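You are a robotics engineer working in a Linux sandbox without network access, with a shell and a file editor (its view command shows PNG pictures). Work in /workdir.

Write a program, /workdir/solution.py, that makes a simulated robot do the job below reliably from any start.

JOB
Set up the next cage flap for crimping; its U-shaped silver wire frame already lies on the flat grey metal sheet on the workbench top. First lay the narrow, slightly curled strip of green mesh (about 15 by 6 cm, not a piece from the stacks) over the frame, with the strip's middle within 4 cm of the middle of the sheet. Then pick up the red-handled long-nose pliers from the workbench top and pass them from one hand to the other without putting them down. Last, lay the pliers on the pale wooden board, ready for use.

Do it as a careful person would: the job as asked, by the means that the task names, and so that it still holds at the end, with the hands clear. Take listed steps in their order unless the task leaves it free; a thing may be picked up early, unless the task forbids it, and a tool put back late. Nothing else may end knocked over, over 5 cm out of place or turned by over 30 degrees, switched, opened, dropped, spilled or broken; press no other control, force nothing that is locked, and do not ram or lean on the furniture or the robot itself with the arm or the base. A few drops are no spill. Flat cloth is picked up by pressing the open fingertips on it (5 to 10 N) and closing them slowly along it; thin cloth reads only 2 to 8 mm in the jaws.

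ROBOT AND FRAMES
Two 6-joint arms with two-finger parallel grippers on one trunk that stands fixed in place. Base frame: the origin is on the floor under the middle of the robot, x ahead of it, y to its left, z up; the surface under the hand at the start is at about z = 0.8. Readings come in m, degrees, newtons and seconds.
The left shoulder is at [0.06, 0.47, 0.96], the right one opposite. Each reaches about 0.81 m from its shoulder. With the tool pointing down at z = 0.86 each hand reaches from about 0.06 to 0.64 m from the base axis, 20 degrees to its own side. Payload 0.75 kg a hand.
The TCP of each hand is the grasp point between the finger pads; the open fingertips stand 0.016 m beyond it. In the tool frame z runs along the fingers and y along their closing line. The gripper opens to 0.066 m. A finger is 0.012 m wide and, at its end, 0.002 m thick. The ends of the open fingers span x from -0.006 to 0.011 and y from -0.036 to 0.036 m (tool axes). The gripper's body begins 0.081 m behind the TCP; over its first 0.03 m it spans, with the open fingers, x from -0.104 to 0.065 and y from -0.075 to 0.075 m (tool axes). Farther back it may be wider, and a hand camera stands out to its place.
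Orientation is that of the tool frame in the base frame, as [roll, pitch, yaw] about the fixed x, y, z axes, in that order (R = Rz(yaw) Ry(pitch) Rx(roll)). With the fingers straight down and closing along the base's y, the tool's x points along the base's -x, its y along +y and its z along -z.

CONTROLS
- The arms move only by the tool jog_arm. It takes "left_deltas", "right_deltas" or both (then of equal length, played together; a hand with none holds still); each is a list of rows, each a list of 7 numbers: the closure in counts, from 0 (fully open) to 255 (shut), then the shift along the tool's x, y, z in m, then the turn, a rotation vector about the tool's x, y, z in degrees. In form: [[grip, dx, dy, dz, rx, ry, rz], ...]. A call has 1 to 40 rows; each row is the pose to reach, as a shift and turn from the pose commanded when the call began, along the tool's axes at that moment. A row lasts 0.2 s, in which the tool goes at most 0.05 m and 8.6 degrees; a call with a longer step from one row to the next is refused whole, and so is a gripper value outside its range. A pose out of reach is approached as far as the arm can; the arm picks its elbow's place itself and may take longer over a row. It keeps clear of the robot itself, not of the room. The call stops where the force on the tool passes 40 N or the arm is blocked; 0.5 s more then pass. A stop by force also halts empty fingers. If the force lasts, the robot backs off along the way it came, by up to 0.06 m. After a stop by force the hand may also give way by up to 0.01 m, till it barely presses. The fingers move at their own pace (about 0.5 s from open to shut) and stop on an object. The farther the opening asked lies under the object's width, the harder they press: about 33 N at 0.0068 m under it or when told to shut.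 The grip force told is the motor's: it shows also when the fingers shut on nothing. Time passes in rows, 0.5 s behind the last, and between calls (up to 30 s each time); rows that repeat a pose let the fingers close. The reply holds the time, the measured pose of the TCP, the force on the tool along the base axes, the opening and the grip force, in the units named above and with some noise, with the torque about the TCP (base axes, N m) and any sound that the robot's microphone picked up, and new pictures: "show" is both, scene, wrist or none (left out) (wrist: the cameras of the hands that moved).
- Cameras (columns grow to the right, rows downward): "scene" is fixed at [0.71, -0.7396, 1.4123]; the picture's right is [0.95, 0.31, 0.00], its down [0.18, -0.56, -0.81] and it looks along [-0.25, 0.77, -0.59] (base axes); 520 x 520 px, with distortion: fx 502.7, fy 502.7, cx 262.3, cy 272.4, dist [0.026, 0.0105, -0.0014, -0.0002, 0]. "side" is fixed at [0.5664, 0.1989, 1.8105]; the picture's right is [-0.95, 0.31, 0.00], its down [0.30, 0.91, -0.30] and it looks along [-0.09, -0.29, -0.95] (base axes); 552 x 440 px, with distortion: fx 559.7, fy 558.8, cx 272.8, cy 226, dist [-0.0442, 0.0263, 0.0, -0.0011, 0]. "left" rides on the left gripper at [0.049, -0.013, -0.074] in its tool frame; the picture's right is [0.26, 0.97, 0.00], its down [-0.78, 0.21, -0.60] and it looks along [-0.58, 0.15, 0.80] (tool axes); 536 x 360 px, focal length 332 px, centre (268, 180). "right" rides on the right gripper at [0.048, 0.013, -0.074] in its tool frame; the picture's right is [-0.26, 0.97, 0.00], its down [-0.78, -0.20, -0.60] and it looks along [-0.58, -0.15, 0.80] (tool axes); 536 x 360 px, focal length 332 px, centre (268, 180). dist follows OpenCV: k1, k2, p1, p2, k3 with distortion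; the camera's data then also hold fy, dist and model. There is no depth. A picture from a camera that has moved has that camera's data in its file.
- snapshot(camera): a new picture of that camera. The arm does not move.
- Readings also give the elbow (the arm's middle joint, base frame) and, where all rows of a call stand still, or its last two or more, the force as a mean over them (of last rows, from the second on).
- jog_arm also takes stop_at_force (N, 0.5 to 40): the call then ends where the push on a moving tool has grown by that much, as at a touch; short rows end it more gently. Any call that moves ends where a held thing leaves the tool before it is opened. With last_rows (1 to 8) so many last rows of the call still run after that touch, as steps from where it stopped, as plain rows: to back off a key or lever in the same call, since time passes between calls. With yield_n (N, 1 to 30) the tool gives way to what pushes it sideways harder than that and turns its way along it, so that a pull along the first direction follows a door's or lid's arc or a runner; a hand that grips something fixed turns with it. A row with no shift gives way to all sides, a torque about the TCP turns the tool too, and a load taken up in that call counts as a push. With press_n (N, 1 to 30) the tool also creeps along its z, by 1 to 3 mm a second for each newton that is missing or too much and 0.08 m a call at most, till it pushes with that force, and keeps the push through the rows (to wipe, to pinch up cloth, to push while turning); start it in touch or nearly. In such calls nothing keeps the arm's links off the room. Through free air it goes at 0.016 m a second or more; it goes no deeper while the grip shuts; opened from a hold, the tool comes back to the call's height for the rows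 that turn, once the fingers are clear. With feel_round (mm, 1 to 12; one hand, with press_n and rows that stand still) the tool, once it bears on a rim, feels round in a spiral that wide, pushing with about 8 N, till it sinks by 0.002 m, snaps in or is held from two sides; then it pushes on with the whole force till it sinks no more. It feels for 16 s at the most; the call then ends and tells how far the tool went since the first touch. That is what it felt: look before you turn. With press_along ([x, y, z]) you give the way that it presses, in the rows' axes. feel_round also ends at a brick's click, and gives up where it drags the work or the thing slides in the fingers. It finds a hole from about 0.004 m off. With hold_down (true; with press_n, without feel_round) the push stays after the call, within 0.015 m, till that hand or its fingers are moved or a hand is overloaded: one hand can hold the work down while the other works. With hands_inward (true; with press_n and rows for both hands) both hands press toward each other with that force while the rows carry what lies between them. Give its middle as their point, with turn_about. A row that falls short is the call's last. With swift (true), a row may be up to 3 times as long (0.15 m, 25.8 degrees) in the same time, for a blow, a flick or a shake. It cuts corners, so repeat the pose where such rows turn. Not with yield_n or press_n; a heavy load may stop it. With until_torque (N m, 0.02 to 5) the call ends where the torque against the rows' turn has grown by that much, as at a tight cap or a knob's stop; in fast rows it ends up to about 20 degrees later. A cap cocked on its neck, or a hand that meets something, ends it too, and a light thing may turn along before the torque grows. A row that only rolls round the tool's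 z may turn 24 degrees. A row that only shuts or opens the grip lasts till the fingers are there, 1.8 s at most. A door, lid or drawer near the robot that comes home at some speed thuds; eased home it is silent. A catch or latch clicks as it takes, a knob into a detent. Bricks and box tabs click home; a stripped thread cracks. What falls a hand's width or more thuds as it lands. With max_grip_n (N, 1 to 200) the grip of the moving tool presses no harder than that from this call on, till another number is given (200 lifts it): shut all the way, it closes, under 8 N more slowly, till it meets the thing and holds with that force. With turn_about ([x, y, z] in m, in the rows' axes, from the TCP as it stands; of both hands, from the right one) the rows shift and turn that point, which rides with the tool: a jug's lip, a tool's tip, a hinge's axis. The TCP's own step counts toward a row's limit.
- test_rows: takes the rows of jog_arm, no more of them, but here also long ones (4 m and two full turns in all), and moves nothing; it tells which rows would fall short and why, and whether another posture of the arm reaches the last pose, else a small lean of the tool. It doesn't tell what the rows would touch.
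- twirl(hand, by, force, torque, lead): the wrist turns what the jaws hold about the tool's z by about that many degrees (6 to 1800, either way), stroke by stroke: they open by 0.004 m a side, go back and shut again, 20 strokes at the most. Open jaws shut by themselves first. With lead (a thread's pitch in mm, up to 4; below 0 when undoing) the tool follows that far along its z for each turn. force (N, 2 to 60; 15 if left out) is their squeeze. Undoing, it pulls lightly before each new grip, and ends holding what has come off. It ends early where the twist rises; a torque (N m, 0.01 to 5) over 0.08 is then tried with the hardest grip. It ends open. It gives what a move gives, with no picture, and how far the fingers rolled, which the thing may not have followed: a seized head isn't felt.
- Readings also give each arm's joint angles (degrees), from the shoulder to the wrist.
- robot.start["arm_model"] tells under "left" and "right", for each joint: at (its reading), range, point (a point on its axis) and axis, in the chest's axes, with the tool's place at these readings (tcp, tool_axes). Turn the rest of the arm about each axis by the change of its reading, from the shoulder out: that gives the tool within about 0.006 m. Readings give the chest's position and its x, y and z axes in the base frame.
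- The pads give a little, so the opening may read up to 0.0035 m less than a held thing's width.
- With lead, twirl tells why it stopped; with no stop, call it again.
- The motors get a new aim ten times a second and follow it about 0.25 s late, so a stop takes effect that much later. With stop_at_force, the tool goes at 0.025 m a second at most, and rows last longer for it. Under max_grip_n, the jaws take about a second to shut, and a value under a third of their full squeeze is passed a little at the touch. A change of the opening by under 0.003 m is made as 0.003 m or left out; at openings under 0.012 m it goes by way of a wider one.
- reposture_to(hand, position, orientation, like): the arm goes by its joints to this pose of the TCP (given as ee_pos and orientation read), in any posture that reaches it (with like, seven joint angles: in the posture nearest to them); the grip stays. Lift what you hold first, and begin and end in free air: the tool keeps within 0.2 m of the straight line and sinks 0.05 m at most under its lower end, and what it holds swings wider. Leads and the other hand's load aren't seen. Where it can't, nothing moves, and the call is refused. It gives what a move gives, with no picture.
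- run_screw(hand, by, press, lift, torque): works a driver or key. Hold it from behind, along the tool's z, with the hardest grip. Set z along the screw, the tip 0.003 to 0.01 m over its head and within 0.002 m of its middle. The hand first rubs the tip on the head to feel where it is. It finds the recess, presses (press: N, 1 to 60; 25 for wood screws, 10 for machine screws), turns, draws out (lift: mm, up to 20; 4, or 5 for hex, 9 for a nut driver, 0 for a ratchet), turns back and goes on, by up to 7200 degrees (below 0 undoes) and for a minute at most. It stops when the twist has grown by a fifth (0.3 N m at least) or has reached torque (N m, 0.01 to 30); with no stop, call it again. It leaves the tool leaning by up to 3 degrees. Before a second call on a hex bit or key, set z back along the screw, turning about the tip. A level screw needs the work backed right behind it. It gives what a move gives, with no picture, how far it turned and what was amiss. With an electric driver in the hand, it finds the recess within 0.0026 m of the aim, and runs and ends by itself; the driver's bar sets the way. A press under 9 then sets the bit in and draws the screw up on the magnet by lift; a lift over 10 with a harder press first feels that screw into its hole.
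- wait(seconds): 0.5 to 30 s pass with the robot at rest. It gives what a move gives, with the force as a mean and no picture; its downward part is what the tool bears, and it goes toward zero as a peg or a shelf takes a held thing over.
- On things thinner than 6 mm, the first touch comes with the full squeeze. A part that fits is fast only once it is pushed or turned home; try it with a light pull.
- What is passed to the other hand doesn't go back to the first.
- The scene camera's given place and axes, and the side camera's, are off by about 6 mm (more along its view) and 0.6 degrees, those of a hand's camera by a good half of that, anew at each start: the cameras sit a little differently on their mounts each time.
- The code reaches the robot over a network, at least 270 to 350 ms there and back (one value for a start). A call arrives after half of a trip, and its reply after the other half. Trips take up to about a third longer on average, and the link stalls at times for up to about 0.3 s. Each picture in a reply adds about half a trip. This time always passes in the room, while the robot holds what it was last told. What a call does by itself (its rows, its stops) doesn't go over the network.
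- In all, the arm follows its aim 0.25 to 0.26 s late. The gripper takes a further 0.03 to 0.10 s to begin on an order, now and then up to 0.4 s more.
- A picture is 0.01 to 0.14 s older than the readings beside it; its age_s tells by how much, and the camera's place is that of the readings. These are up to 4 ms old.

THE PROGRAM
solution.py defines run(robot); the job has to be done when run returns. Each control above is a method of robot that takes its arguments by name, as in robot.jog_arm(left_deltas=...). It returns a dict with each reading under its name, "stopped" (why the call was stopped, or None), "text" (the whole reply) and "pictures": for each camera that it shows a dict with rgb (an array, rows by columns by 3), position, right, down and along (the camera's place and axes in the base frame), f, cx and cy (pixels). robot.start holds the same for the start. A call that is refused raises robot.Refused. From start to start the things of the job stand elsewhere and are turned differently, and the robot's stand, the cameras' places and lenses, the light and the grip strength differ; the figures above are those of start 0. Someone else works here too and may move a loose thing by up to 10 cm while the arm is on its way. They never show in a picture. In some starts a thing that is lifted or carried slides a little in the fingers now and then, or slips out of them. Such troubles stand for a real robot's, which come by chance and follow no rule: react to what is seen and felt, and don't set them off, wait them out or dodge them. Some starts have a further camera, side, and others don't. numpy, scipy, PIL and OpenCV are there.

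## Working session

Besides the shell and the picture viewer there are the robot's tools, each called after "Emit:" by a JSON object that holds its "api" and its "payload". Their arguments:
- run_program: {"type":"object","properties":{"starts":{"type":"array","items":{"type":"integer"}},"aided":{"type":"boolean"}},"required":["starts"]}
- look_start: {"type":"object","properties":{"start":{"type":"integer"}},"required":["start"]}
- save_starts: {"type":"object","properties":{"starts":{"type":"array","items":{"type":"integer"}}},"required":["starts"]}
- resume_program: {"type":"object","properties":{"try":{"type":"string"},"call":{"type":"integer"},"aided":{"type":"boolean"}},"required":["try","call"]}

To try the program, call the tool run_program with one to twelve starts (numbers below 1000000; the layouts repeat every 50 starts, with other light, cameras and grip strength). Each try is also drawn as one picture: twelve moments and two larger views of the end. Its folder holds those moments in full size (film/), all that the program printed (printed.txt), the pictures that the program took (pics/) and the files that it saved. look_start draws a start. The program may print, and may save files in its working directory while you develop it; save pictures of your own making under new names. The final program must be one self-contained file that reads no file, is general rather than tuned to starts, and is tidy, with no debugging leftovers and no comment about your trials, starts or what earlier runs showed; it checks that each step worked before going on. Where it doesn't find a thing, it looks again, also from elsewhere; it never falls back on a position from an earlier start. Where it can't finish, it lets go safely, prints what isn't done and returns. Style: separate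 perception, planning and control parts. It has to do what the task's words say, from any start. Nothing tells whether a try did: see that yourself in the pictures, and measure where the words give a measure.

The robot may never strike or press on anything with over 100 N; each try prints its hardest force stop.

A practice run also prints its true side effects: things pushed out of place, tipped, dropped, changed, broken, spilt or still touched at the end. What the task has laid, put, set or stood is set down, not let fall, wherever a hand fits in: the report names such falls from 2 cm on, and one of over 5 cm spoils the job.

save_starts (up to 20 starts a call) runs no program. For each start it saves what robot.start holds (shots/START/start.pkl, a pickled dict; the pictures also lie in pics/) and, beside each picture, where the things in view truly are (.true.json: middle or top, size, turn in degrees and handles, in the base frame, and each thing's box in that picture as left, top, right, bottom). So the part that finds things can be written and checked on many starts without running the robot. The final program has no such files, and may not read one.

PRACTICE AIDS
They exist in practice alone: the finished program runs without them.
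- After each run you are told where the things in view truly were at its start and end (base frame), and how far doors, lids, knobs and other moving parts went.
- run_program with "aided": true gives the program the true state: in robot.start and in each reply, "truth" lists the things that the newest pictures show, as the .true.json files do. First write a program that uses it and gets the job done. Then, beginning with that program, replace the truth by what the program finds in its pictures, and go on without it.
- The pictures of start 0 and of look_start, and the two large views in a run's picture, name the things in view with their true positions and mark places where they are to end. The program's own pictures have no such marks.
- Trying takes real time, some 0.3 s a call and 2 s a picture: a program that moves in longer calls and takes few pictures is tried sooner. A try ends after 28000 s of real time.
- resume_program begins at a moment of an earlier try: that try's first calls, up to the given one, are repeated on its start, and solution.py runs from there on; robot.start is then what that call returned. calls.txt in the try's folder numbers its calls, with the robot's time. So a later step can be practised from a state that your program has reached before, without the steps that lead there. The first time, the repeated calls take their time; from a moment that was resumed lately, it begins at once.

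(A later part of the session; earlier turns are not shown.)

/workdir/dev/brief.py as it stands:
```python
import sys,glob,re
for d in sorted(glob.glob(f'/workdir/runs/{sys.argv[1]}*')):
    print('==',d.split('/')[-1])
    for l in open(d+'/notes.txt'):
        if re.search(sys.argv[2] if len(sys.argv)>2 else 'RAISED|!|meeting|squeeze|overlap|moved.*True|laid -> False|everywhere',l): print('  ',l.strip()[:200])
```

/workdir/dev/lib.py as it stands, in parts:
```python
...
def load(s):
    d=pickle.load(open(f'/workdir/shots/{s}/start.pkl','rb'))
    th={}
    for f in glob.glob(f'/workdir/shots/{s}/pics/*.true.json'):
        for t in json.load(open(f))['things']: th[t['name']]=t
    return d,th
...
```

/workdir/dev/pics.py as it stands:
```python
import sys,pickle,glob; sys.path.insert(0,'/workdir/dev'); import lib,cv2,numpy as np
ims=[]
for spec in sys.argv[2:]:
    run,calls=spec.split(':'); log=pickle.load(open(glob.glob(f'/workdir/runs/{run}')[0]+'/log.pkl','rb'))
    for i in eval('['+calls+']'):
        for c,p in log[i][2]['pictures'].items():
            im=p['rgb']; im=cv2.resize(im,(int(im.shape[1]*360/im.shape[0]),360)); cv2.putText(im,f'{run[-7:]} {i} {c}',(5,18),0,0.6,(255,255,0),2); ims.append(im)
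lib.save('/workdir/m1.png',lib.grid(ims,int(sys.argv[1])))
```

Emit:
{"api": "run_program", "payload": {"starts": [301,302,303,304,305,306,307,308,309,310]}}

```text
start 301: the program ran to its end; ended at 218 s after 101 calls; force stops 0; side effects: none; picture: runs/065_start301/film.png
truly, at the start (base frame, m): curled fifteen by six centimetre mesh panel middle [0.372, -0.031, 0.807], turned 165.0 degrees; zinc sheet middle [0.41, -0.23, 0.801], turned -90.0 degrees; long-nose pliers middle [0.676, -0.107, 0.807], turned 68.0 degrees; cage base board middle [0.308, 0.221, 0.807], turned -85.0 degrees; wire frame middle [0.451, -0.209, 0.803], turned -90.0 degrees; long-nose pliers handle middle [0.646, -0.118, 0.807], turned to 0.0 degrees (shut 0.0, open 30.0); bottle cap middle [0.589, -0.431, 0.995], turned -70.0 degrees; finished mesh flap middle [0.598, 0.294, 0.822], turned 138.0 degrees; water bottle middle [0.589, -0.431, 0.899], turned -70.0 degrees; finished mesh flap middle [0.597, 0.302, 0.829], turned 138.0 degrees; finished mesh flap middle [0.601, 0.296, 0.825], turned 137.0 degrees; finished mesh flap middle [0.594, 0.293, 0.812], turned 136.0 degrees; finished mesh flap middle [0.59, 0.299, 0.815], turned 135.0 degrees; finished mesh flap middle [0.602, 0.304, 0.836], turned 139.0 degrees; finished mesh flap middle [0.597, 0.306, 0.832], turned 134.0 degrees; finished mesh flap middle [0.592, 0.295, 0.808], turned 137.0 degrees
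truly, at the end (base frame, m): curled fifteen by six centimetre mesh panel middle [0.404, -0.219, 0.81], turned 0.0 degrees; zinc sheet middle [0.41, -0.23, 0.801], turned -90.0 degrees; long-nose pliers middle [0.317, 0.217, 0.822], turned 81.0 degrees; cage base board middle [0.308, 0.221, 0.807], turned -85.0 degrees; long-nose pliers handle middle [0.289, 0.201, 0.822], turned to 2.4 degrees (shut 0.0, open 30.0); wire frame middle [0.451, -0.209, 0.803], turned -90.0 degrees; bottle cap middle [0.589, -0.431, 0.995], turned -70.0 degrees; water bottle middle [0.589, -0.431, 0.899], turned -70.0 degrees
truly, parts that move: long-nose pliers handle turns from 0 (shut) to 30 (open) degrees: 0 at the start, 0 to 2.4 on the way, 2.4 at the end; row of wire tips turns from 0 (shut) to 120 (open) degrees: -0 at the start, -0 to -0 on the way, -0 at the end
Done: the strip lies over the frame, and the pliers changed hands and lie on the board.

start 302: the program ran to its end; ended at 220 s after 103 calls; force stops 0; side effects: none; picture: runs/065_start302/film.png
truly, at the start (base frame, m): curled fifteen by six centimetre mesh panel middle [0.332, 0.017, 0.807], turned 56.0 degrees; zinc sheet middle [0.41, -0.18, 0.801], turned -90.0 degrees; long-nose pliers middle [0.63, 0.026, 0.807], turned 68.0 degrees; cage base board middle [0.347, 0.276, 0.807], turned 82.0 degrees; wire frame middle [0.451, -0.159, 0.803], turned -90.0 degrees; long-nose pliers handle middle [0.6, 0.016, 0.807], turned to 0.0 degrees (shut 0.0, open 30.0); bottle cap middle [0.589, -0.381, 0.995], turned -70.0 degrees
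truly, at the end (base frame, m): curled fifteen by six centimetre mesh panel middle [0.395, -0.172, 0.81], turned 0.0 degrees; zinc sheet middle [0.41, -0.18, 0.801], turned -90.0 degrees; long-nose pliers middle [0.358, 0.272, 0.822], turned 81.0 degrees; cage base board middle [0.347, 0.276, 0.807], turned 82.0 degrees; long-nose pliers handle middle [0.332, 0.255, 0.822], turned to 0.5 degrees (shut 0.0, open 30.0); bottle cap middle [0.589, -0.381, 0.995], turned -70.0 degrees; wire frame middle [0.451, -0.159, 0.803], turned -90.0 degrees; water bottle middle [0.589, -0.381, 0.899], turned -70.0 degrees
truly, parts that move: long-nose pliers handle turns from 0 (shut) to 30 (open) degrees: 0 at the start, 0 to 0.9 on the way, 0.5 at the end; row of wire tips turns from 0 (shut) to 120 (open) degrees: -0 at the start, -0 to -0 on the way, -0 at the end; row of wire ends turns from 0 (shut) to 100 (open) degrees: -0 at the start, -0 to -0 on the way, -0 at the end
Done: the strip lies over the frame, and the pliers changed hands and lie on the board.

start 303: the program ran to its end; ended at 204 s after 100 calls; force stops 0; side effects: none; picture: runs/065_start303/film.png
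truly, at the start (base frame, m): curled fifteen by six centimetre mesh panel middle [0.357, -0.042, 0.807], turned -129.0 degrees; zinc sheet middle [0.41, -0.23, 0.801], turned -90.0 degrees; long-nose pliers middle [0.586, 0.032, 0.807], turned -62.0 degrees; cage base board middle [0.353, 0.192, 0.807], turned 88.0 degrees; wire frame middle [0.451, -0.209, 0.803], turned -90.0 degrees; long-nose pliers handle middle [0.597, 0.061, 0.807], turned to 0.0 degrees (shut 0.0, open 30.0); bottle cap middle [0.589, -0.431, 0.995], turned -70.0 degrees; mesh square middle [0.741, 0.133, 0.848], turned -90.0 degrees; finished mesh flap middle [0.598, 0.294, 0.822], turned 138.0 degrees; spike stand middle [0.726, 0.133, 0.867], turned -90.0 degrees; mesh square middle [0.742, 0.133, 0.846], turned -90.0 degrees; mesh square middle [0.742, 0.133, 0.844], turned -90.0 degrees; finished mesh flap middle [0.594, 0.293, 0.812], turned 136.0 degrees; finished mesh flap middle [0.601, 0.296, 0.825], turned 137.0 degrees; finished mesh flap middle [0.597, 0.302, 0.829], turned 138.0 degrees; mesh square middle [0.742, 0.133, 0.842], turned -90.0 degrees
truly, at the end (base frame, m): curled fifteen by six centimetre mesh panel middle [0.397, -0.221, 0.81], turned 180.0 degrees; zinc sheet middle [0.41, -0.23, 0.801], turned -90.0 degrees; long-nose pliers middle [0.327, 0.182, 0.822], turned -108.0 degrees; cage base board middle [0.353, 0.192, 0.807], turned 88.0 degrees; long-nose pliers handle middle [0.356, 0.194, 0.822], turned to 1.2 degrees (shut 0.0, open 30.0); wire frame middle [0.451, -0.209, 0.803], turned -90.0 degrees; bottle cap middle [0.589, -0.431, 0.995], turned -70.0 degrees; water bottle middle [0.589, -0.431, 0.899], turned -70.0 degrees
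truly, parts that move: long-nose pliers handle turns from 0 (shut) to 30 (open) degrees: 0 at the start, 0 to 1.5 on the way, 1.2 at the end; row of wire tips turns from 0 (shut) to 120 (open) degrees: -0 at the start, -0 to -0 on the way, -0 at the end; row of wire ends turns from 0 (shut) to 100 (open) degrees: -0 at the start, -0 to -0 on the way, -0 at the end; row of wire tips turns from 0 (shut) to 120 (open) degrees: -0 at the start, -0 to -0 on the way, -0 at the end; row of wire ends turns from 0 (shut) to 100 (open) degrees: -0 at the start, -0 to -0 on the way, -0 at the end; row of wire tips turns from 0 (shut) to 120 (open) degrees: -0 at the start, -0 to -0 on the way, -0 at the end; row of wire ends turns from 0 (shut) to 100 (open) degrees: 0 at the start, 0 to 0 on the way, 0 at the end; row of wire tips turns from 0 (shut) to 120 (open) degrees: -0 at the start, -0 to -0 on the way, -0 at the end
Done: the strip lies over the frame, and the pliers changed hands and lie on the board.

start 304: the program ran to its end; ended at 254 s after 121 calls; force stops 0; side effects: none; picture: runs/065_start304/film.png
truly, at the start (base frame, m): curled fifteen by six centimetre mesh panel middle [0.321, -0.026, 0.807], turned 64.0 degrees; zinc sheet middle [0.41, -0.23, 0.801], turned -90.0 degrees; long-nose pliers middle [0.618, -0.027, 0.807], turned -178.0 degrees; cage base board middle [0.35, 0.194, 0.807], turned 95.0 degrees; wire frame middle [0.451, -0.209, 0.803], turned -90.0 degrees; bottle cap middle [0.589, -0.431, 0.995], turned -70.0 degrees; water bottle middle [0.589, -0.431, 0.899], turned -70.0 degrees; long-nose pliers handle middle [0.639, -0.05, 0.807], turned to 0.0 degrees (shut 0.0, open 30.0)
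truly, at the end (base frame, m): curled fifteen by six centimetre mesh panel middle [0.402, -0.219, 0.81], turned -1.0 degrees; zinc sheet middle [0.41, -0.23, 0.801], turned -90.0 degrees; long-nose pliers middle [0.34, 0.193, 0.822], turned -85.0 degrees; cage base board middle [0.35, 0.194, 0.807], turned 95.0 degrees; long-nose pliers handle middle [0.361, 0.216, 0.822], turned to 0.0 degrees (shut 0.0, open 30.0); wire frame middle [0.451, -0.209, 0.803], turned -90.0 degrees; bottle cap middle [0.589, -0.431, 0.995], turned -70.0 degrees; water bottle middle [0.589, -0.431, 0.899], turned -70.0 degrees
truly, parts that move: long-nose pliers handle turns from 0 (shut) to 30 (open) degrees: 0 at the start, 0 to 1.6 on the way, 0 at the end; row of wire tips turns from 0 (shut) to 120 (open) degrees: -0 at the start, -0 to -0 on the way, -0 at the end; row of wire tips turns from 0 (shut) to 120 (open) degrees: -0 at the start, -0 to -0 on the way, -0 at the end; row of wire tips turns from 0 (shut) to 120 (open) degrees: 0 at the start, 0 to 0 on the way, 0 at the end; row of wire ends turns from 0 (shut) to 100 (open) degrees: -0 at the start, -0 to -0 on the way, -0 at the end; row of wire ends turns from 0 (shut) to 100 (open) degrees: 0 at the start, 0 to 0 on the way, 0 at the end; row of wire tips turns from 0 (shut) to 120 (open) degrees: -0 at the start, -0 to -0 on the way, -0 at the end; row of wire tips turns from 0 (shut) to 120 (open) degrees: -0 at the start, -0 to -0 on the way, -0 at the end
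Trying again: the pliers shifted in the left hand.
Done: the strip lies over the frame, and the pliers changed hands and lie on the board.

start 305: the program ran to its end; ended at 206 s after 98 calls; force stops 0; side effects: none; picture: runs/065_start305/film.png
truly, at the start (base frame, m): curled fifteen by six centimetre mesh panel middle [0.353, -0.058, 0.807], turned -39.0 degrees; zinc sheet middle [0.41, -0.23, 0.801], turned -90.0 degrees; long-nose pliers middle [0.555, -0.028, 0.807], turned 75.0 degrees; cage base board middle [0.288, 0.152, 0.807], turned 82.0 degrees; long-nose pliers handle middle [0.527, -0.042, 0.807], turned to 0.0 degrees (shut 0.0, open 30.0); wire frame middle [0.451, -0.209, 0.803], turned -90.0 degrees; bottle cap middle [0.589, -0.431, 0.995], turned -70.0 degrees; mesh square middle [0.741, 0.133, 0.848], turned -90.0 degrees; spike stand middle [0.726, 0.133, 0.867], turned -90.0 degrees; mesh square middle [0.742, 0.133, 0.846], turned -90.0 degrees; mesh square middle [0.742, 0.133, 0.844], turned -90.0 degrees; water bottle middle [0.589, -0.431, 0.899], turned -70.0 degrees; mesh square middle [0.742, 0.133, 0.842], turned -90.0 degrees; finished mesh flap middle [0.598, 0.294, 0.822], turned 138.0 degrees; finished mesh flap middle [0.594, 0.293, 0.812], turned 136.0 degrees; mesh square middle [0.743, 0.133, 0.84], turned -90.0 degrees
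truly, at the end (base frame, m): curled fifteen by six centimetre mesh panel middle [0.397, -0.221, 0.81], turned 180.0 degrees; zinc sheet middle [0.41, -0.23, 0.801], turned -90.0 degrees; long-nose pliers middle [0.295, 0.147, 0.822], turned 84.0 degrees; cage base board middle [0.288, 0.152, 0.807], turned 82.0 degrees; wire frame middle [0.451, -0.209, 0.803], turned -90.0 degrees; long-nose pliers handle middle [0.27, 0.129, 0.822], turned to 0.0 degrees (shut 0.0, open 30.0); bottle cap middle [0.589, -0.431, 0.995], turned -70.0 degrees; water bottle middle [0.589, -0.431, 0.899], turned -70.0 degrees
truly, parts that move: long-nose pliers handle turns from 0 (shut) to 30 (open) degrees: 0 at the start, 0 to 0.1 on the way, 0 at the end; row of wire tips turns from 0 (shut) to 120 (open) degrees: -0 at the start, -0 to -0 on the way, -0 at the end; row of wire tips turns from 0 (shut) to 120 (open) degrees: -0 at the start, -0 to -0 on the way, -0 at the end; row of wire tips turns from 0 (shut) to 120 (open) degrees: -0 at the start, -0 to -0 on the way, -0 at the end; row of wire tips turns from 0 (shut) to 120 (open) degrees: -0 at the start, -0 to -0 on the way, -0 at the end; row of wire tips turns from 0 (shut) to 120 (open) degrees: -0 at the start, -0 to -0 on the way, -0 at the end
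Done: the strip lies over the frame, and the pliers changed hands and lie on the board.

start 306: the program ran to its end; ended at 208 s after 96 calls; force stops 0; side effects: none; picture: runs/065_start306/film.png
truly, at the start (base frame, m): curled fifteen by six centimetre mesh panel middle [0.374, -0.018, 0.807], turned 147.0 degrees; zinc sheet middle [0.41, -0.18, 0.801], turned -90.0 degrees; long-nose pliers middle [0.568, 0.039, 0.807], turned 133.0 degrees; cage base board middle [0.359, 0.232, 0.807], turned -86.0 degrees; long-nose pliers handle middle [0.566, 0.008, 0.807], turned to 0.0 degrees (shut 0.0, open 30.0); wire frame middle [0.451, -0.159, 0.803], turned -90.0 degrees; finished mesh flap middle [0.598, 0.344, 0.822], turned 138.0 degrees; finished mesh flap middle [0.594, 0.343, 0.812], turned 136.0 degrees; finished mesh flap middle [0.601, 0.346, 0.825], turned 137.0 degrees; finished mesh flap middle [0.597, 0.352, 0.829], turned 138.0 degrees; finished mesh flap middle [0.59, 0.349, 0.815], turned 135.0 degrees; finished mesh flap middle [0.592, 0.345, 0.808], turned 137.0 degrees; finished mesh flap middle [0.597, 0.356, 0.832], turned 134.0 degrees; finished mesh flap middle [0.602, 0.354, 0.836], turned 139.0 degrees; spike stand middle [0.726, 0.183, 0.867], turned -90.0 degrees; mesh square middle [0.741, 0.183, 0.848], turned -90.0 degrees
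truly, at the end (base frame, m): curled fifteen by six centimetre mesh panel middle [0.404, -0.17, 0.81], turned 0.0 degrees; zinc sheet middle [0.41, -0.181, 0.801], turned -90.0 degrees; long-nose pliers middle [0.368, 0.231, 0.822], turned 78.0 degrees; cage base board middle [0.359, 0.232, 0.807], turned -86.0 degrees; long-nose pliers handle middle [0.34, 0.215, 0.822], turned to 0.6 degrees (shut 0.0, open 30.0); bottle cap middle [0.589, -0.381, 0.995], turned -70.0 degrees; wire frame middle [0.451, -0.159, 0.803], turned -90.0 degrees; water bottle middle [0.589, -0.381, 0.899], turned -70.0 degrees
truly, parts that move: long-nose pliers handle turns from 0 (shut) to 30 (open) degrees: 0 at the start, 0 to 0.6 on the way, 0.6 at the end; row of wire ends turns from 0 (shut) to 100 (open) degrees: -0 at the start, -0 to -0 on the way, -0 at the end; row of wire tips turns from 0 (shut) to 120 (open) degrees: -0 at the start, -0 to -0 on the way, -0 at the end; row of wire tips turns from 0 (shut) to 120 (open) degrees: -0 at the start, -0 to -0 on the way, -0 at the end; row of wire tips turns from 0 (shut) to 120 (open) degrees: -0 at the start, -0 to -0 on the way, -0 at the end; row of wire tips turns from 0 (shut) to 120 (open) degrees: -0 at the start, -0 to -0 on the way, -0 at the end; row of wire tips turns from 0 (shut) to 120 (open) degrees: -0 at the start, -0 to -0 on the way, -0 at the end; row of wire tips turns from 0 (shut) to 120 (open) degrees: -0 at the start, -0 to -0 on the way, -0 at the end
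Done: the strip lies over the frame, and the pliers changed hands and lie on the board.

start 307: the program ran to its end; ended at 250 s after 117 calls; force stops 0; side effects: none; picture: runs/065_start307/film.png
truly, at the start (base frame, m): curled fifteen by six centimetre mesh panel middle [0.337, 0.01, 0.806], turned 7.0 degrees; zinc sheet middle [0.46, -0.18, 0.801], turned -90.0 degrees; long-nose pliers middle [0.658, 0.063, 0.807], turned 99.0 degrees; cage base board middle [0.396, 0.228, 0.807], turned 78.0 degrees; wire frame middle [0.501, -0.159, 0.803], turned -90.0 degrees; long-nose pliers handle middle [0.638, 0.038, 0.807], turned to 0.0 degrees (shut 0.0, open 30.0); bottle cap middle [0.639, -0.381, 0.995], turned -70.0 degrees; water bottle middle [0.639, -0.381, 0.899], turned -70.0 degrees
truly, at the end (base frame, m): curled fifteen by six centimetre mesh panel middle [0.454, -0.17, 0.81], turned 1.0 degrees; zinc sheet middle [0.46, -0.18, 0.801], turned -90.0 degrees; long-nose pliers middle [0.404, 0.209, 0.822], turned 62.0 degrees; cage base board middle [0.396, 0.228, 0.807], turned 78.0 degrees; long-nose pliers handle middle [0.373, 0.202, 0.822], turned to 0.7 degrees (shut 0.0, open 30.0); wire frame middle [0.501, -0.159, 0.803], turned -90.0 degrees; bottle cap middle [0.639, -0.381, 0.995], turned -70.0 degrees; water bottle middle [0.639, -0.381, 0.899], turned -70.0 degrees
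truly, parts that move: long-nose pliers handle turns from 0 (shut) to 30 (open) degrees: 0 at the start, 0 to 0.7 on the way, 0.7 at the end; row of wire tips turns from 0 (shut) to 120 (open) degrees: -0 at the start, -0 to -0 on the way, -0 at the end; row of wire ends turns from 0 (shut) to 100 (open) degrees: -0 at the start, -0 to -0 on the way, -0 at the end; row of wire tips turns from 0 (shut) to 120 (open) degrees: -0 at the start, -0 to -0 on the way, -0 at the end; row of wire ends turns from 0 (shut) to 100 (open) degrees: -0 at the start, -0 to -0 on the way, -0 at the end; row of wire tips turns from 0 (shut) to 120 (open) degrees: -0 at the start, -0 to -0 on the way, -0 at the end; row of wire tips turns from 0 (shut) to 120 (open) degrees: -0 at the start, -0 to -0 on the way, -0 at the end; row of wire ends turns from 0 (shut) to 100 (open) degrees: 0 at the start, 0 to 0 on the way, 0 at the end
Done: the strip lies over the frame, and the pliers changed hands and lie on the board.

start 308: the program ran to its end; ended at 272 s after 121 calls; force stops 0; side effects: none; picture: runs/065_start308/film.png
truly, at the start (base frame, m): curled fifteen by six centimetre mesh panel middle [0.292, -0.018, 0.807], turned 171.0 degrees; zinc sheet middle [0.41, -0.18, 0.801], turned -90.0 degrees; long-nose pliers middle [0.718, 0.076, 0.807], turned -177.0 degrees; cage base board middle [0.38, 0.2, 0.807], turned 0.0 degrees; wire frame middle [0.451, -0.159, 0.803], turned -90.0 degrees; bottle cap middle [0.589, -0.381, 0.995], turned -70.0 degrees; water bottle middle [0.589, -0.381, 0.899], turned -70.0 degrees
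truly, at the end (base frame, m): curled fifteen by six centimetre mesh panel middle [0.402, -0.169, 0.81], turned 0.0 degrees; zinc sheet middle [0.41, -0.18, 0.801], turned -90.0 degrees; long-nose pliers middle [0.388, 0.189, 0.822], turned 30.0 degrees; cage base board middle [0.38, 0.2, 0.807], turned 0.0 degrees; long-nose pliers handle middle [0.358, 0.2, 0.822], turned to 0.5 degrees (shut 0.0, open 30.0); bottle cap middle [0.589, -0.381, 0.995], turned -70.0 degrees; wire frame middle [0.451, -0.159, 0.803], turned -90.0 degrees; water bottle middle [0.589, -0.381, 0.899], turned -70.0 degrees
truly, parts that move: row of wire ends turns from 0 (shut) to 100 (open) degrees: -0 at the start, -0 to -0 on the way, -0 at the end; row of wire tips turns from 0 (shut) to 120 (open) degrees: -0 at the start, -0 to -0 on the way, -0 at the end; long-nose pliers handle turns from 0 (shut) to 30 (open) degrees: 0 at the start, 0 to 0.6 on the way, 0.5 at the end; row of wire tips turns from 0 (shut) to 120 (open) degrees: -0 at the start, -0 to -0 on the way, -0 at the end; row of wire ends turns from 0 (shut) to 100 (open) degrees: -0 at the start, -0 to -0 on the way, -0 at the end; row of wire tips turns from 0 (shut) to 120 (open) degrees: -0 at the start, -0 to -0 on the way, -0 at the end; row of wire tips turns from 0 (shut) to 120 (open) degrees: -0 at the start, -0 to -0 on the way, -0 at the end; row of wire ends turns from 0 (shut) to 100 (open) degrees: -0 at the start, -0 to -0 on the way, -0 at the end
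Done: the strip lies over the frame, and the pliers changed hands and lie on the board.

start 309: the program ran to its end; ended at 230 s after 112 calls; force stops 0; side effects: none; picture: runs/065_start309/film.png
truly, at the start (base frame, m): curled fifteen by six centimetre mesh panel middle [0.384, -0.058, 0.807], turned 57.0 degrees; zinc sheet middle [0.41, -0.23, 0.801], turned -90.0 degrees; long-nose pliers middle [0.673, -0.04, 0.807], turned 136.0 degrees; cage base board middle [0.354, 0.159, 0.807], turned 96.0 degrees; wire frame middle [0.451, -0.209, 0.803], turned -90.0 degrees; bottle cap middle [0.589, -0.431, 0.995], turned -70.0 degrees; water bottle middle [0.589, -0.431, 0.899], turned -70.0 degrees; long-nose pliers handle middle [0.671, -0.071, 0.807], turned to 0.0 degrees (shut 0.0, open 30.0); finished mesh flap middle [0.598, 0.294, 0.822], turned 138.0 degrees; finished mesh flap middle [0.597, 0.302, 0.829], turned 138.0 degrees; finished mesh flap middle [0.601, 0.296, 0.825], turned 137.0 degrees; finished mesh flap middle [0.594, 0.293, 0.812], turned 136.0 degrees; finished mesh flap middle [0.59, 0.299, 0.815], turned 135.0 degrees; finished mesh flap middle [0.602, 0.304, 0.836], turned 139.0 degrees; finished mesh flap middle [0.597, 0.306, 0.832], turned 134.0 degrees; finished mesh flap middle [0.592, 0.295, 0.808], turned 137.0 degrees
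truly, at the end (base frame, m): curled fifteen by six centimetre mesh panel middle [0.403, -0.219, 0.81], turned -2.0 degrees; zinc sheet middle [0.41, -0.23, 0.801], turned -90.0 degrees; long-nose pliers middle [0.366, 0.161, 0.822], turned 93.0 degrees; cage base board middle [0.354, 0.159, 0.807], turned 96.0 degrees; wire frame middle [0.451, -0.209, 0.803], turned -90.0 degrees; bottle cap middle [0.589, -0.431, 0.995], turned -70.0 degrees; long-nose pliers handle middle [0.344, 0.138, 0.822], turned to 0.0 degrees (shut 0.0, open 30.0); water bottle middle [0.589, -0.431, 0.899], turned -70.0 degrees
truly, parts that move: long-nose pliers handle turns from 0 (shut) to 30 (open) degrees: 0 at the start, 0 to 0.2 on the way, 0 at the end; row of wire tips turns from 0 (shut) to 120 (open) degrees: -0 at the start, -0 to -0 on the way, 0 at the end; row of wire tips turns from 0 (shut) to 120 (open) degrees: -0 at the start, -0 to -0 on the way, -0 at the end; row of wire ends turns from 0 (shut) to 100 (open) degrees: -0 at the start, -0 to -0 on the way, -0 at the end; row of wire tips turns from 0 (shut) to 120 (open) degrees: -0 at the start, -0 to -0 on the way, -0 at the end; row of wire tips turns from 0 (shut) to 120 (open) degrees: -0 at the start, -0 to -0 on the way, -0 at the end; row of wire ends turns from 0 (shut) to 100 (open) degrees: -0 at the start, -0 to -0 on the way, -0 at the end; row of wire ends turns from 0 (shut) to 100 (open) degrees: 0 at the start, 0 to 0 on the way, 0 at the end
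Done: the strip lies over the frame, and the pliers changed hands and lie on the board.

start 310: the program ran to its end; ended at 210 s after 101 calls; force stops 0; side effects: none; picture: runs/065_start310/film.png
truly, at the start (base frame, m): curled fifteen by six centimetre mesh panel middle [0.31, -0.038, 0.807], turned 178.0 degrees; zinc sheet middle [0.41, -0.23, 0.801], turned -90.0 degrees; long-nose pliers middle [0.629, 0.003, 0.807], turned 8.0 degrees; cage base board middle [0.335, 0.17, 0.807], turned -74.0 degrees; wire frame middle [0.451, -0.209, 0.803], turned -90.0 degrees; bottle cap middle [0.589, -0.431, 0.995], turned -70.0 degrees; water bottle middle [0.589, -0.431, 0.899], turned -70.0 degrees; long-nose pliers handle middle [0.605, 0.023, 0.807], turned to 0.0 degrees (shut 0.0, open 30.0); finished mesh flap middle [0.598, 0.294, 0.822], turned 138.0 degrees; finished mesh flap middle [0.597, 0.302, 0.829], turned 138.0 degrees; finished mesh flap middle [0.601, 0.296, 0.825], turned 137.0 degrees
truly, at the end (base frame, m): curled fifteen by six centimetre mesh panel middle [0.402, -0.218, 0.81], turned 179.0 degrees; zinc sheet middle [0.41, -0.23, 0.801], turned -90.0 degrees; long-nose pliers middle [0.343, 0.168, 0.822], turned 92.0 degrees; cage base board middle [0.335, 0.17, 0.807], turned -74.0 degrees; wire frame middle [0.451, -0.209, 0.803], turned -90.0 degrees; bottle cap middle [0.589, -0.431, 0.995], turned -70.0 degrees; long-nose pliers handle middle [0.32, 0.147, 0.822], turned to 0.6 degrees (shut 0.0, open 30.0); water bottle middle [0.589, -0.431, 0.899], turned -70.0 degrees
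truly, parts that move: long-nose pliers handle turns from 0 (shut) to 30 (open) degrees: 0 at the start, 0 to 1.1 on the way, 0.6 at the end; row of wire tips turns from 0 (shut) to 120 (open) degrees: -0 at the start, -0 to -0 on the way, -0 at the end; row of wire tips turns from 0 (shut) to 120 (open) degrees: -0 at the start, -0 to -0 on the way, -0 at the end; row of wire tips turns from 0 (shut) to 120 (open) degrees: -0 at the start, -0 to -0 on the way, -0 at the end; row of wire tips turns from 0 (shut) to 120 (open) degrees: -0 at the start, -0 to -0 on the way, -0 at the end; row of wire tips turns from 0 (shut) to 120 (open) degrees: 0 at the start, 0 to 0 on the way, 0 at the end; row of wire ends turns from 0 (shut) to 100 (open) degrees: 0 at the start, 0 to 0 on the way, 0 at the end
Done: the strip lies over the frame, and the pliers changed hands and lie on the board.
```

```bash
cd /workdir; python3 dev/brief.py 065 'RAISED|!|overlap|moved.*True|laid -> False|everywhere' | cut -c1-150; python3 dev/brief.py 065_start304 'squeeze|last_look|overlap|set_down'
```

```text
== 065_start301
   66 overlap 0.87
   84 overlap 0.86
== 065_start302
   67 overlap 0.89
   86 overlap 0.90
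== 065_start303
   67 overlap 0.90
   81 overlap 0.68
== 065_start304
   65 overlap 0.78
   81 overlap 0.39
   92 pliers_are_laid -> False
   105 overlap 0.86
== 065_start305
   66 overlap 0.88
   81 overlap 0.88
== 065_start306
   65 overlap 0.78
   80 overlap 0.82
== 065_start307
   83 overlap 0.78
   101 overlap 0.82
== 065_start308
   83 overlap 0.68
   102 overlap 0.69
== 065_start309
   80 overlap 0.67
   96 overlap 0.85
== 065_start310
   67 overlap 0.87
   84 overlap 0.80
== 065_start304
   37 squeeze 6 -> None w58.8 z816.9
   47 set_down r (0.409,-0.224,0.817 y0 t0) -> None
   57 last_look [r NECK t51 k0.0] . -> Move 2.5 [r NECK t51 k0.0] None
   62 squeeze 200 -> None w10.5 z818.5
   65 overlap 0.78
   76 squeeze 200 -> None w10.5 z862.1
   81 overlap 0.39
   82 squeeze 200 -> None w10.2 z860.1
   87 set_down l (0.514,-0.027,0.807 y-106 t0) -> None
   96 last_look [l END t38 k0.0] . -> Move 10.1 [l END t38 k0.0] None
   102 squeeze 200 -> None w10.5 z818.4
   105 overlap 0.86
   115 set_down l (0.354,0.168,0.822 y-85 t0) -> None
```

View /workdir/runs/065_start304/film.png

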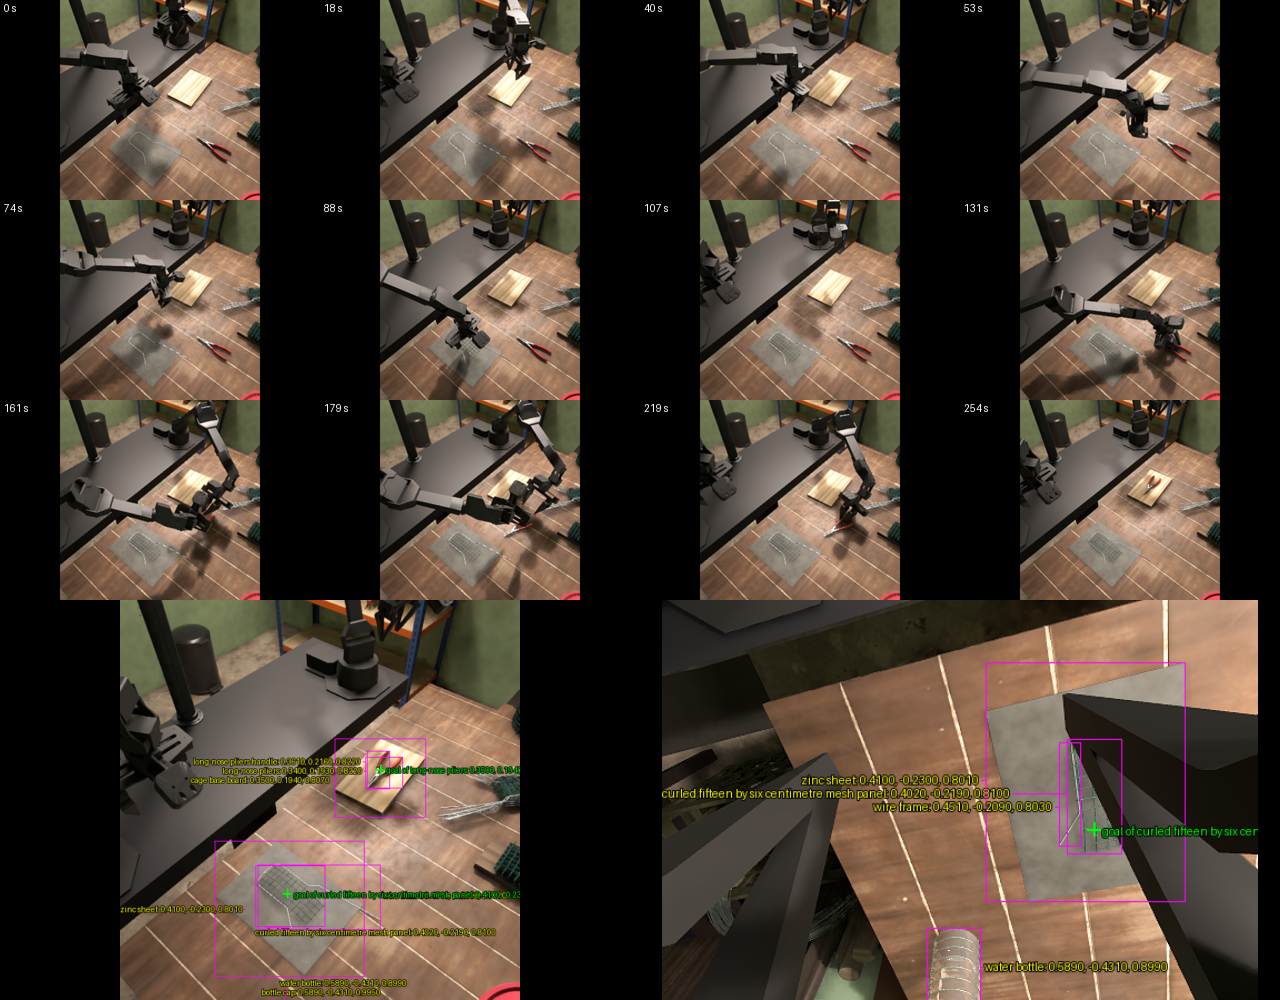

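```bash
cd /workdir; python3 dev/pics.py 2 065_start304:77,81 065_start303:77,81; python3 dev/brief.py 065_start304 '^(7[0-9]|8[0-7]) ' | cut -c1-170; grep -n "def handles_overlap" -A16 src/d_see.py
```

```text
== 065_start304
   70 swing (0.520,0.082,0.900 y79 t45) None -> None err [ 1.8  1.1 -0. ] dz -1.3 0.9 F [4.8, -2.5, 5.4] e47 p70
   71 held_pliers [2] (0.519,-0.026,0.854 y-104 t0) -> (0.513,-0.028,0.857 y-106 t3)
   73 trace [1] 0.005 -> None err [-0.4  0.5  1.7] dz -0.8 0.3 F [6.7, -2.3, 4.7] e48 p65
   74 trace [1] 0.005 -> None err [0.6 1.1 0.6] dz -0.8 0.3 F [17.0, -9.9, -2.5] e48 p65
   75 trace [1] 0.004 -> None err [ 1.6 -0.8 -0.1] dz -1.1 0.4 F [-18.9, 13.3, 2.9] e47 p63
   76 squeeze 200 -> None w10.5 z862.1
   79 trace [2] 0.008 -> None err [-7.5 -2.2 -4.4] dz 8.6 0.9 F [21.5, 15.2, -3.0] e47 p57
   81 overlap 0.39
   82 squeeze 200 -> None w10.2 z860.1
   83 trace [1] 0.008 -> None err [ 1.2 -0.8  0.5] dz -1.2 0.2 F [-19.7, 13.7, 4.1] e45 p63
   84 trace [1] 0.004 -> None err [-2.   1.5 -1.3] dz 2.3 0.2 F [-16.1, 11.1, 5.9] e44 p63
   86 trace [2] 0.008 -> None err [2.9 0.7 2.9] dz -4.1 0.2 F [17.8, -9.4, -6.4] e45 p69
   87 set_down l (0.514,-0.027,0.807 y-106 t0) -> None
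299:def handles_overlap(before, after, pliers):
300-    """How well the red handles coincide in two sights of the hand that holds them, from 0 to 1."""
301-    hull = before.project(pliers.apply((handle_balls()[0][:, None] + 0.012 * CUBE).reshape(-1, 3)))
302-    around = cv2.fillConvexPoly(np.zeros_like(before.clear), cv2.convexHull(hull.astype(np.int32)), 1) > 0
303-    one, other = ((red_cue(sight.tones) > 0.5) & around for sight in (before, after))
304-    return (one & other).sum() / max((one | other).sum(), 1)
305-
306-
307-def covers(pose, size, points):
308-    """How far inside a level rectangle each point is; below zero for those outside."""
309-    return np.min(size / 2 - np.abs(pose.inverse().apply(points)[..., :2]), axis=-1)
310-
311-
312-def clutter_heights(sights, things):
313-    """A map of what else stands on the bench: wires count as low, and all that isn't wood as tall."""
314-    grid = bench_grid(*BENCH_AREA, MAP_STEP / 3, BENCH_Z + 0.003)
315-    wires = cv2.dilate((evidence(sights, silver_cue, grid) > -0.3).astype(np.uint8), np.ones((3, 3)))
```

View /workdir/m1.png

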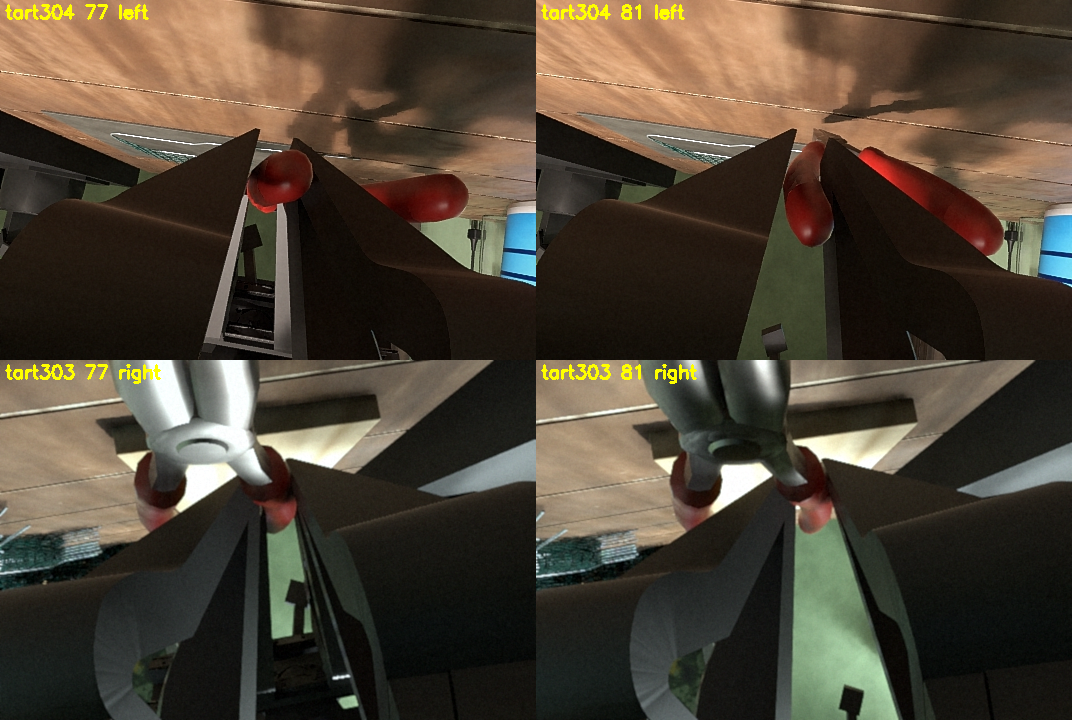

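```bash
cd /workdir; python3 - <<'E'
import glob,re
for d in sorted(glob.glob('runs/05[3-8]*')+glob.glob('runs/065*')):
    try: L=open(d+'/notes.txt').read().split('\n')
    except: continue
    out=[]
    for i,l in enumerate(L):
        if ' meeting ' in l:
            m=re.findall(r'\[(.*?)\]',l); o=[x.split()[-1] for x in L[i:] if ' overlap ' in x][:1]
            pre=[x.split()[-1] for x in L[:i] if ' overlap ' in x][-1:]
            out.append(f"{m[0][:-5]}>{m[1][:-5]} {pre} {o}".replace("'",''))
    print(d[5:],*out)
E
```

```text
053_start22 r NECK t44>l END t44 [] [] r NECK t44>l END t44 [] [] r NECK t44>l END t44 [] [] r NECK t44>l END t44 [] [] r NECK t44>l END t44 [] [] r NECK t44>l END t44 [] [] r NECK t44>l END t44 [] [] r NECK t44>l END t44 [] [] l END t44>r NECK t51 [] [] l END t44>r NECK t51 [] [] l END t44>r NECK t51 [] []
053_start8 l NECK t44>r END t44 [] [] l NECK t44>r END t44 [] [] l NECK t44>r END t44 [] [] l NECK t44>r END t44 [] [] l NECK t44>r END t44 [] [] l NECK t44>r END t44 [] [] l NECK t44>r END t44 [] [] l NECK t44>r END t44 [] [] r END t44>l NECK t44 [] [] r END t44>l NECK t44 [] [] r END t44>l NECK t44 [] [] r END t44>l NECK t44 [] [] r END t44>l NECK t44 [] []
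054_start22
054_start8 l NECK t44>r END t44 [] [] l NECK t44>r END t50 [] [] l NECK t44>r END t44 [] [] l NECK t44>r END t50 [] [] l NECK t44>r END t44 [] [] l NECK t44>r END t50 [] [] l NECK t44>r END t44 [] [] l NECK t44>r END t50 [] [] l NECK t44>r END t44 [] [] l NECK t44>r END t50 [] [] l NECK t44>r END t44 [] [] l NECK t44>r END t50 [] []
055_start10 r END t44>l NECK t44 [0.89] [0.91]
055_start15 r NECK t44>l END t44 [0.77] [0.95]
055_start20 r END t38>l NECK t51 [0.91] [0.80]
055_start21 r END t44>l NECK t44 [0.85] [0.91]
055_start22 r NECK t44>l END t44 [0.79] [0.78]
055_start23 r NECK t44>l END t44 [0.88] [0.94]
055_start24 l END t44>r NECK t51 [0.86] [0.64]
055_start25 r NECK t44>l END t44 [0.89] [0.95]
055_start7 l NECK t44>r END t44 [0.84] [0.85]
055_start8 l NECK t44>r END t44 [0.73] [0.80]
056_start26 r END t44>l NECK t44 [0.87] [0.89]
056_start27 r NECK t51>l END t44 [0.84] [0.95]
056_start28 r NECK t44>l END t44 [0.76] [0.92]
056_start29 r NECK t44>l END t44 [0.84] [0.92]
056_start30 r NECK t51>l END t44 [0.84] [0.94]
056_start31 r NECK t44>l END t44 [0.78] [0.97]
056_start32 l NECK t44>r END t44 [0.85] [0.82]
056_start33 r END t44>l NECK t44 [0.86] [0.86]
056_start34 r NECK t44>l END t44 [0.83] [0.94]
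056_start35 l NECK t44>r END t44 [0.78] [0.84]
057_start53 l END t38>r NECK t51 [0.90] [0.34] l END t44>r NECK t51 [0.63] [0.71]
057_start55 r END t44>l NECK t44 [0.89] [0.87] r END t44>l NECK t44 [0.87] [0.88]
057_start56 l NECK t38>r END t50 [0.80] [0.91] l NECK t38>r END t50 [0.91] [0.65]
057_start66 r NECK t44>l END t44 [0.80] [0.78] r NECK t44>l END t44 [0.78] [0.92]
057_start68 r END t44>l NECK t44 [0.89] [0.88] r END t44>l NECK t44 [0.88] [0.87]
057_start76 r END t44>l NECK t44 [0.89] [0.86] r END t44>l NECK t44 [0.86] [0.90]
058_start111 l NECK t44>r END t44 [0.74] [0.18]
058_start117 r NECK t44>l END t44 [0.81] [0.96]
058_start122 r NECK t44>l END t44 [0.78] [0.87]
058_start136 r NECK t44>l END t44 [0.83] [0.94]
058_start161 l NECK t44>r END t44 [0.67] [0.87]
058_start167
058_start172 r NECK t44>l END t44 [0.82] [0.89]
058_start186
065_start301 r END t56>l NECK t44 [0.87] [0.86]
065_start302 r END t56>l NECK t44 [0.89] [0.90]
065_start303 l END t38>r NECK t51 [0.90] [0.68]
065_start304 r NECK t51>l END t44 [0.78] [0.39]
065_start305 r END t44>l NECK t44 [0.88] [0.88]
065_start306 l NECK t38>r END t50 [0.78] [0.82]
065_start307 l NECK t44>r END t44 [0.78] [0.82]
065_start308 l NECK t38>r END t50 [0.68] [0.69]
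065_start309 l NECK t44>r END t44 [0.67] [0.85]
065_start310 r END t44>l NECK t44 [0.87] [0.80]
```

```bash
cd /workdir; grep -n "overlap\|squeeze 200" runs/058_start111/notes.txt; python3 - <<'E'
import pickle
log=pickle.load(open('runs/058_start111/log.pkl','rb'))
print([(i,list(l[2]['pictures'])) for i,l in enumerate(log) if 132<=i<=146 and l[0]=='snapshot'])
log=pickle.load(open('runs/065_start304/log.pkl','rb'))
print([(i,list(l[2]['pictures'])) for i,l in enumerate(log) if 60<=i<=82 and l[0]=='snapshot'])
log=pickle.load(open('runs/056_start27/log.pkl','rb'))
print([(i,list(l[2]['pictures'])) for i,l in enumerate(log) if 60<=i<=90 and l[0]=='snapshot'])
E
grep -n "overlap" runs/056_start27/notes.txt; python3 dev/pics.py 2 058_start111:140,144; sed -n 84,100p src/d_see.py; grep -n "def handle_balls" -B3 -A12 src/d_see.py
```

```text
123:125 squeeze 200 -> None w10.3 z817.1
125:128 overlap 0.74
136:139 squeeze 200 -> None w10.1 z864.8
138:144 overlap 0.18
139:145 squeeze 200 -> None w9.7 z863.5
162:164 squeeze 200 -> None w10.4 z817.6
164:167 overlap 0.89
[(132, ['right']), (134, ['right']), (140, ['right']), (144, ['right'])]
[(63, ['right']), (65, ['right']), (69, ['left']), (71, ['left']), (77, ['left']), (81, ['left'])]
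[(63, ['right']), (65, ['right']), (69, ['left']), (71, ['left']), (77, ['left']), (81, ['left']), (85, ['scene']), (86, ['side']), (87, ['left'])]
58:65 overlap 0.84
71:81 overlap 0.95
    """Red, also where a sheen turns it toward purple."""
    blueness = np.minimum(tones[..., 2] - tones[..., 1] + 0.2, 0.6)
    return ramp(np.minimum(warmth(tones) + blueness, 4 * warmth(tones)), 0.45, 0.75)


def wire_cue(tones):
    """Thin lines that are both greener and darker than what lies round them."""
    kernel = np.ones((5, 5), np.uint8)
    greener = cv2.morphologyEx(warmth(tones), cv2.MORPH_BLACKHAT, kernel)
    darker = cv2.morphologyEx(tones[..., 0], cv2.MORPH_BLACKHAT, kernel)
    return np.clip(np.minimum(4 * greener, 3 * darker), 0, 1)


def mesh_cue(tones):
    """Wires close together, with the bench or the sheet showing through."""
    return ramp(cv2.blur(wire_cue(tones), (9, 9)), 0.04, 0.12) * ramp(cv2.blur(warmth(tones), (9, 9)), -0.25, -0.15)

183-                   0.1, arch=0.0127)
184-
185-
186:def handle_balls(hinge=0.0):
187-    """Balls that make up the two red handles, in the pliers' frame; the second swings on the hinge."""
188-    u = np.linspace(HANDLE[0, 0], HANDLE[-1, 0], 36)
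189-    v, radii = (np.interp(-u, -HANDLE[:, 0], HANDLE[:, k]) for k in (1, 2))
190-    fixed = np.c_[u, v, 0 * u]
191-    return np.vstack([fixed, fixed * [1, -1, 1] @ rot([0, 0, -hinge]).T]), np.r_[radii, radii]
192-
193-
194-def handles_pattern():
195-    centres, radii = handle_balls()
196-    points = block((0.24, 0.08), 0.001)
197-    gap = np.min(np.linalg.norm(points[:, None] - centres[:, :2], axis=2) - radii, axis=1)
198-    return Pattern(red_cue, PLIERS_HEIGHT, points[gap < 0], points[(gap > 0.002) & (gap < 0.012)], 0.35, 360.0)
```

View /workdir/m1.png

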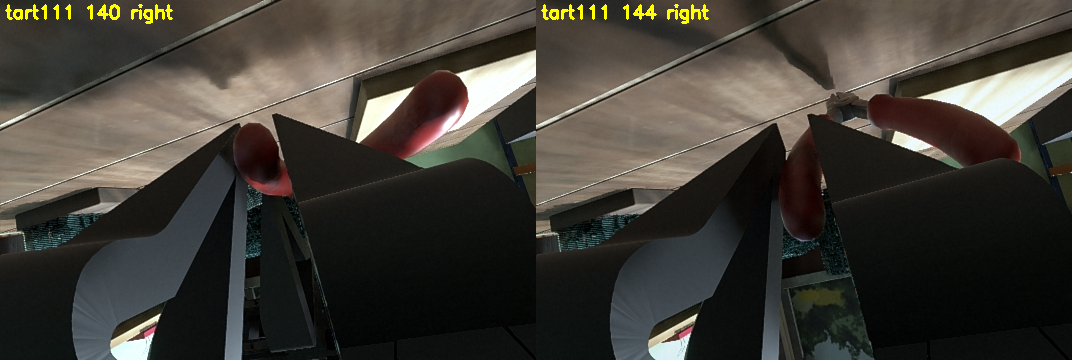

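```bash
cd /workdir; cat dev/off.py; grep -n "def fit_pliers" -A42 src/d_see.py; grep -n "^HANDLE" src/d_see.py
```

```text
import pickle,sys,time,glob,json
sys.path.insert(0,'/workdir/dev'); import lib
exec(''.join(open(f).read() for f in sorted(glob.glob('/workdir/src/[a-e]_*.py'))))
np.set_printoptions(suppress=True,linewidth=200,precision=1)
def replay(run,upto=None,tips=True,tipto=24):
    run=glob.glob(f'/workdir/runs/{run}')[0]
    log=pickle.load(open(f'{run}/log.pkl','rb'));st=log[0][2]
    M={h:ArmModel(st,h) for h in HANDS};C=Calibration(st,M);last=st;sh=[]
    for i,(n,kw,r) in enumerate(log):
        if 'left_ee_pos' in r: last=r
        q={h:(M[h].from_readings(last[h+'_joint angles'],last[h+'_ee_pos']),last[h+'_width']) for h in HANDS}
        for c,p in r['pictures'].items():
            if c in HANDS and (upto is None or i<=upto): C.learn(c,q[c][0],p)
            sh.append((i,c,p,q))
    if tips:
        for h in HANDS: C.learn_tips(h,[p for i,c,p,q in sh if c==h and i<=tipto])
    fx={}
    V=[]
    for i,c,p,q in sh:
        if c in HANDS:
            o=[h for h in HANDS if h!=c][0]
            v=Sight(p,C.camera(c,q[c][0])[0],fingers(C.tool(c,q[c][0]),q[c][1])+arm_parts(C,o,*q[o])); v.tool=C.tool(c,q[c][0])
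        else:
            if c not in fx: fx[c]=C.fixed_view(p).pose
            v=Sight(p,fx[c],sum((arm_parts(C,h,*q[h]) for h in HANDS),[]))
        v.i,v.cam,v.truth=i,c,{t['name']:t for t in log[i][2].get('truth',[])};V.append(v)
    s=int(run.split('start')[1])%50
    th=lib.load(s)[1] if s<40 else {}
    return log,C,V,th
STRIP_NAME='curled fifteen by six centimetre mesh panel'
def true_pliers(th):
    t=th['long-nose pliers']; P=flat_pose(*t['centre'],t['yaw']); return flat_pose(*P.apply([0.024,0.0097,0]),t['yaw'])
271:def fit_pliers(sights, guess, shift_spread, turn_spread):
272-    """The pliers' pose from the handles' outlines, near a guess with this spread; None if they aren't there."""
273-    spread = np.r_[np.broadcast_to(shift_spread, 3), np.broadcast_to(turn_spread, 3), 2.0]
274-    outlines = [(sight, red_outline(sight)) for sight in sights]
275-    middle = guess.apply(HANDLES_MIDDLE)
276-
277-    def unpack(state):
278-        change = state * spread
279-        turn = rot(change[3:6])
280-        return Pose(middle + change[:3] + turn @ (guess.p - middle), turn @ guess.R), change[6]
281-
282-    def residuals(state, chosen, slack):
283-        parts = [state]
284-        for sight, rays in chosen:
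285-            misses, distance = outline_misses(*unpack(state), sight, rays)
286-            misses = misses / np.hypot(slack, distance / sight.focal[0])
287-            parts.append(0.5 * np.sign(misses) * np.sqrt(np.log1p(misses ** 2)))
288-        return np.concatenate(parts)
289-
290-    state = np.zeros(7)
291-    for slack, gate in ((0.006, 0.03), (0.002, 0.012), (0.0004, 0.005)):
292-        near = [(sight, rays[outline_misses(*unpack(state), sight, rays)[0] < gate]) for sight, rays in outlines]
293-        chosen = [(sight, rays[::len(rays) // 150 + 1]) for sight, rays in near if len(rays) > 20]
294-        state = least_squares(residuals, state, args=(chosen, slack), max_nfev=20).x
295-    pose, hinge = unpack(state)
296-    return pose if redness(pose, hinge, sights) > 0.6 else None
297-
298-
299-def handles_overlap(before, after, pliers):
300-    """How well the red handles coincide in two sights of the hand that holds them, from 0 to 1."""
301-    hull = before.project(pliers.apply((handle_balls()[0][:, None] + 0.012 * CUBE).reshape(-1, 3)))
302-    around = cv2.fillConvexPoly(np.zeros_like(before.clear), cv2.convexHull(hull.astype(np.int32)), 1) > 0
303-    one, other = ((red_cue(sight.tones) > 0.5) & around for sight in (before, after))
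304-    return (one & other).sum() / max((one | other).sum(), 1)
305-
306-
307-def covers(pose, size, points):
308-    """How far inside a level rectangle each point is; below zero for those outside."""
309-    return np.min(size / 2 - np.abs(pose.inverse().apply(points)[..., :2]), axis=-1)
310-
311-
312-def clutter_heights(sights, things):
313-    """A map of what else stands on the bench: wires count as low, and all that isn't wood as tall."""
205:HANDLE = np.array([[-0.0307, -0.0118, 0.0053], [-0.038, -0.0143, 0.0045], [-0.056, -0.0188, 0.0050],
207:HANDLES_MIDDLE = np.array([-0.06, 0.0, 0.0])
```

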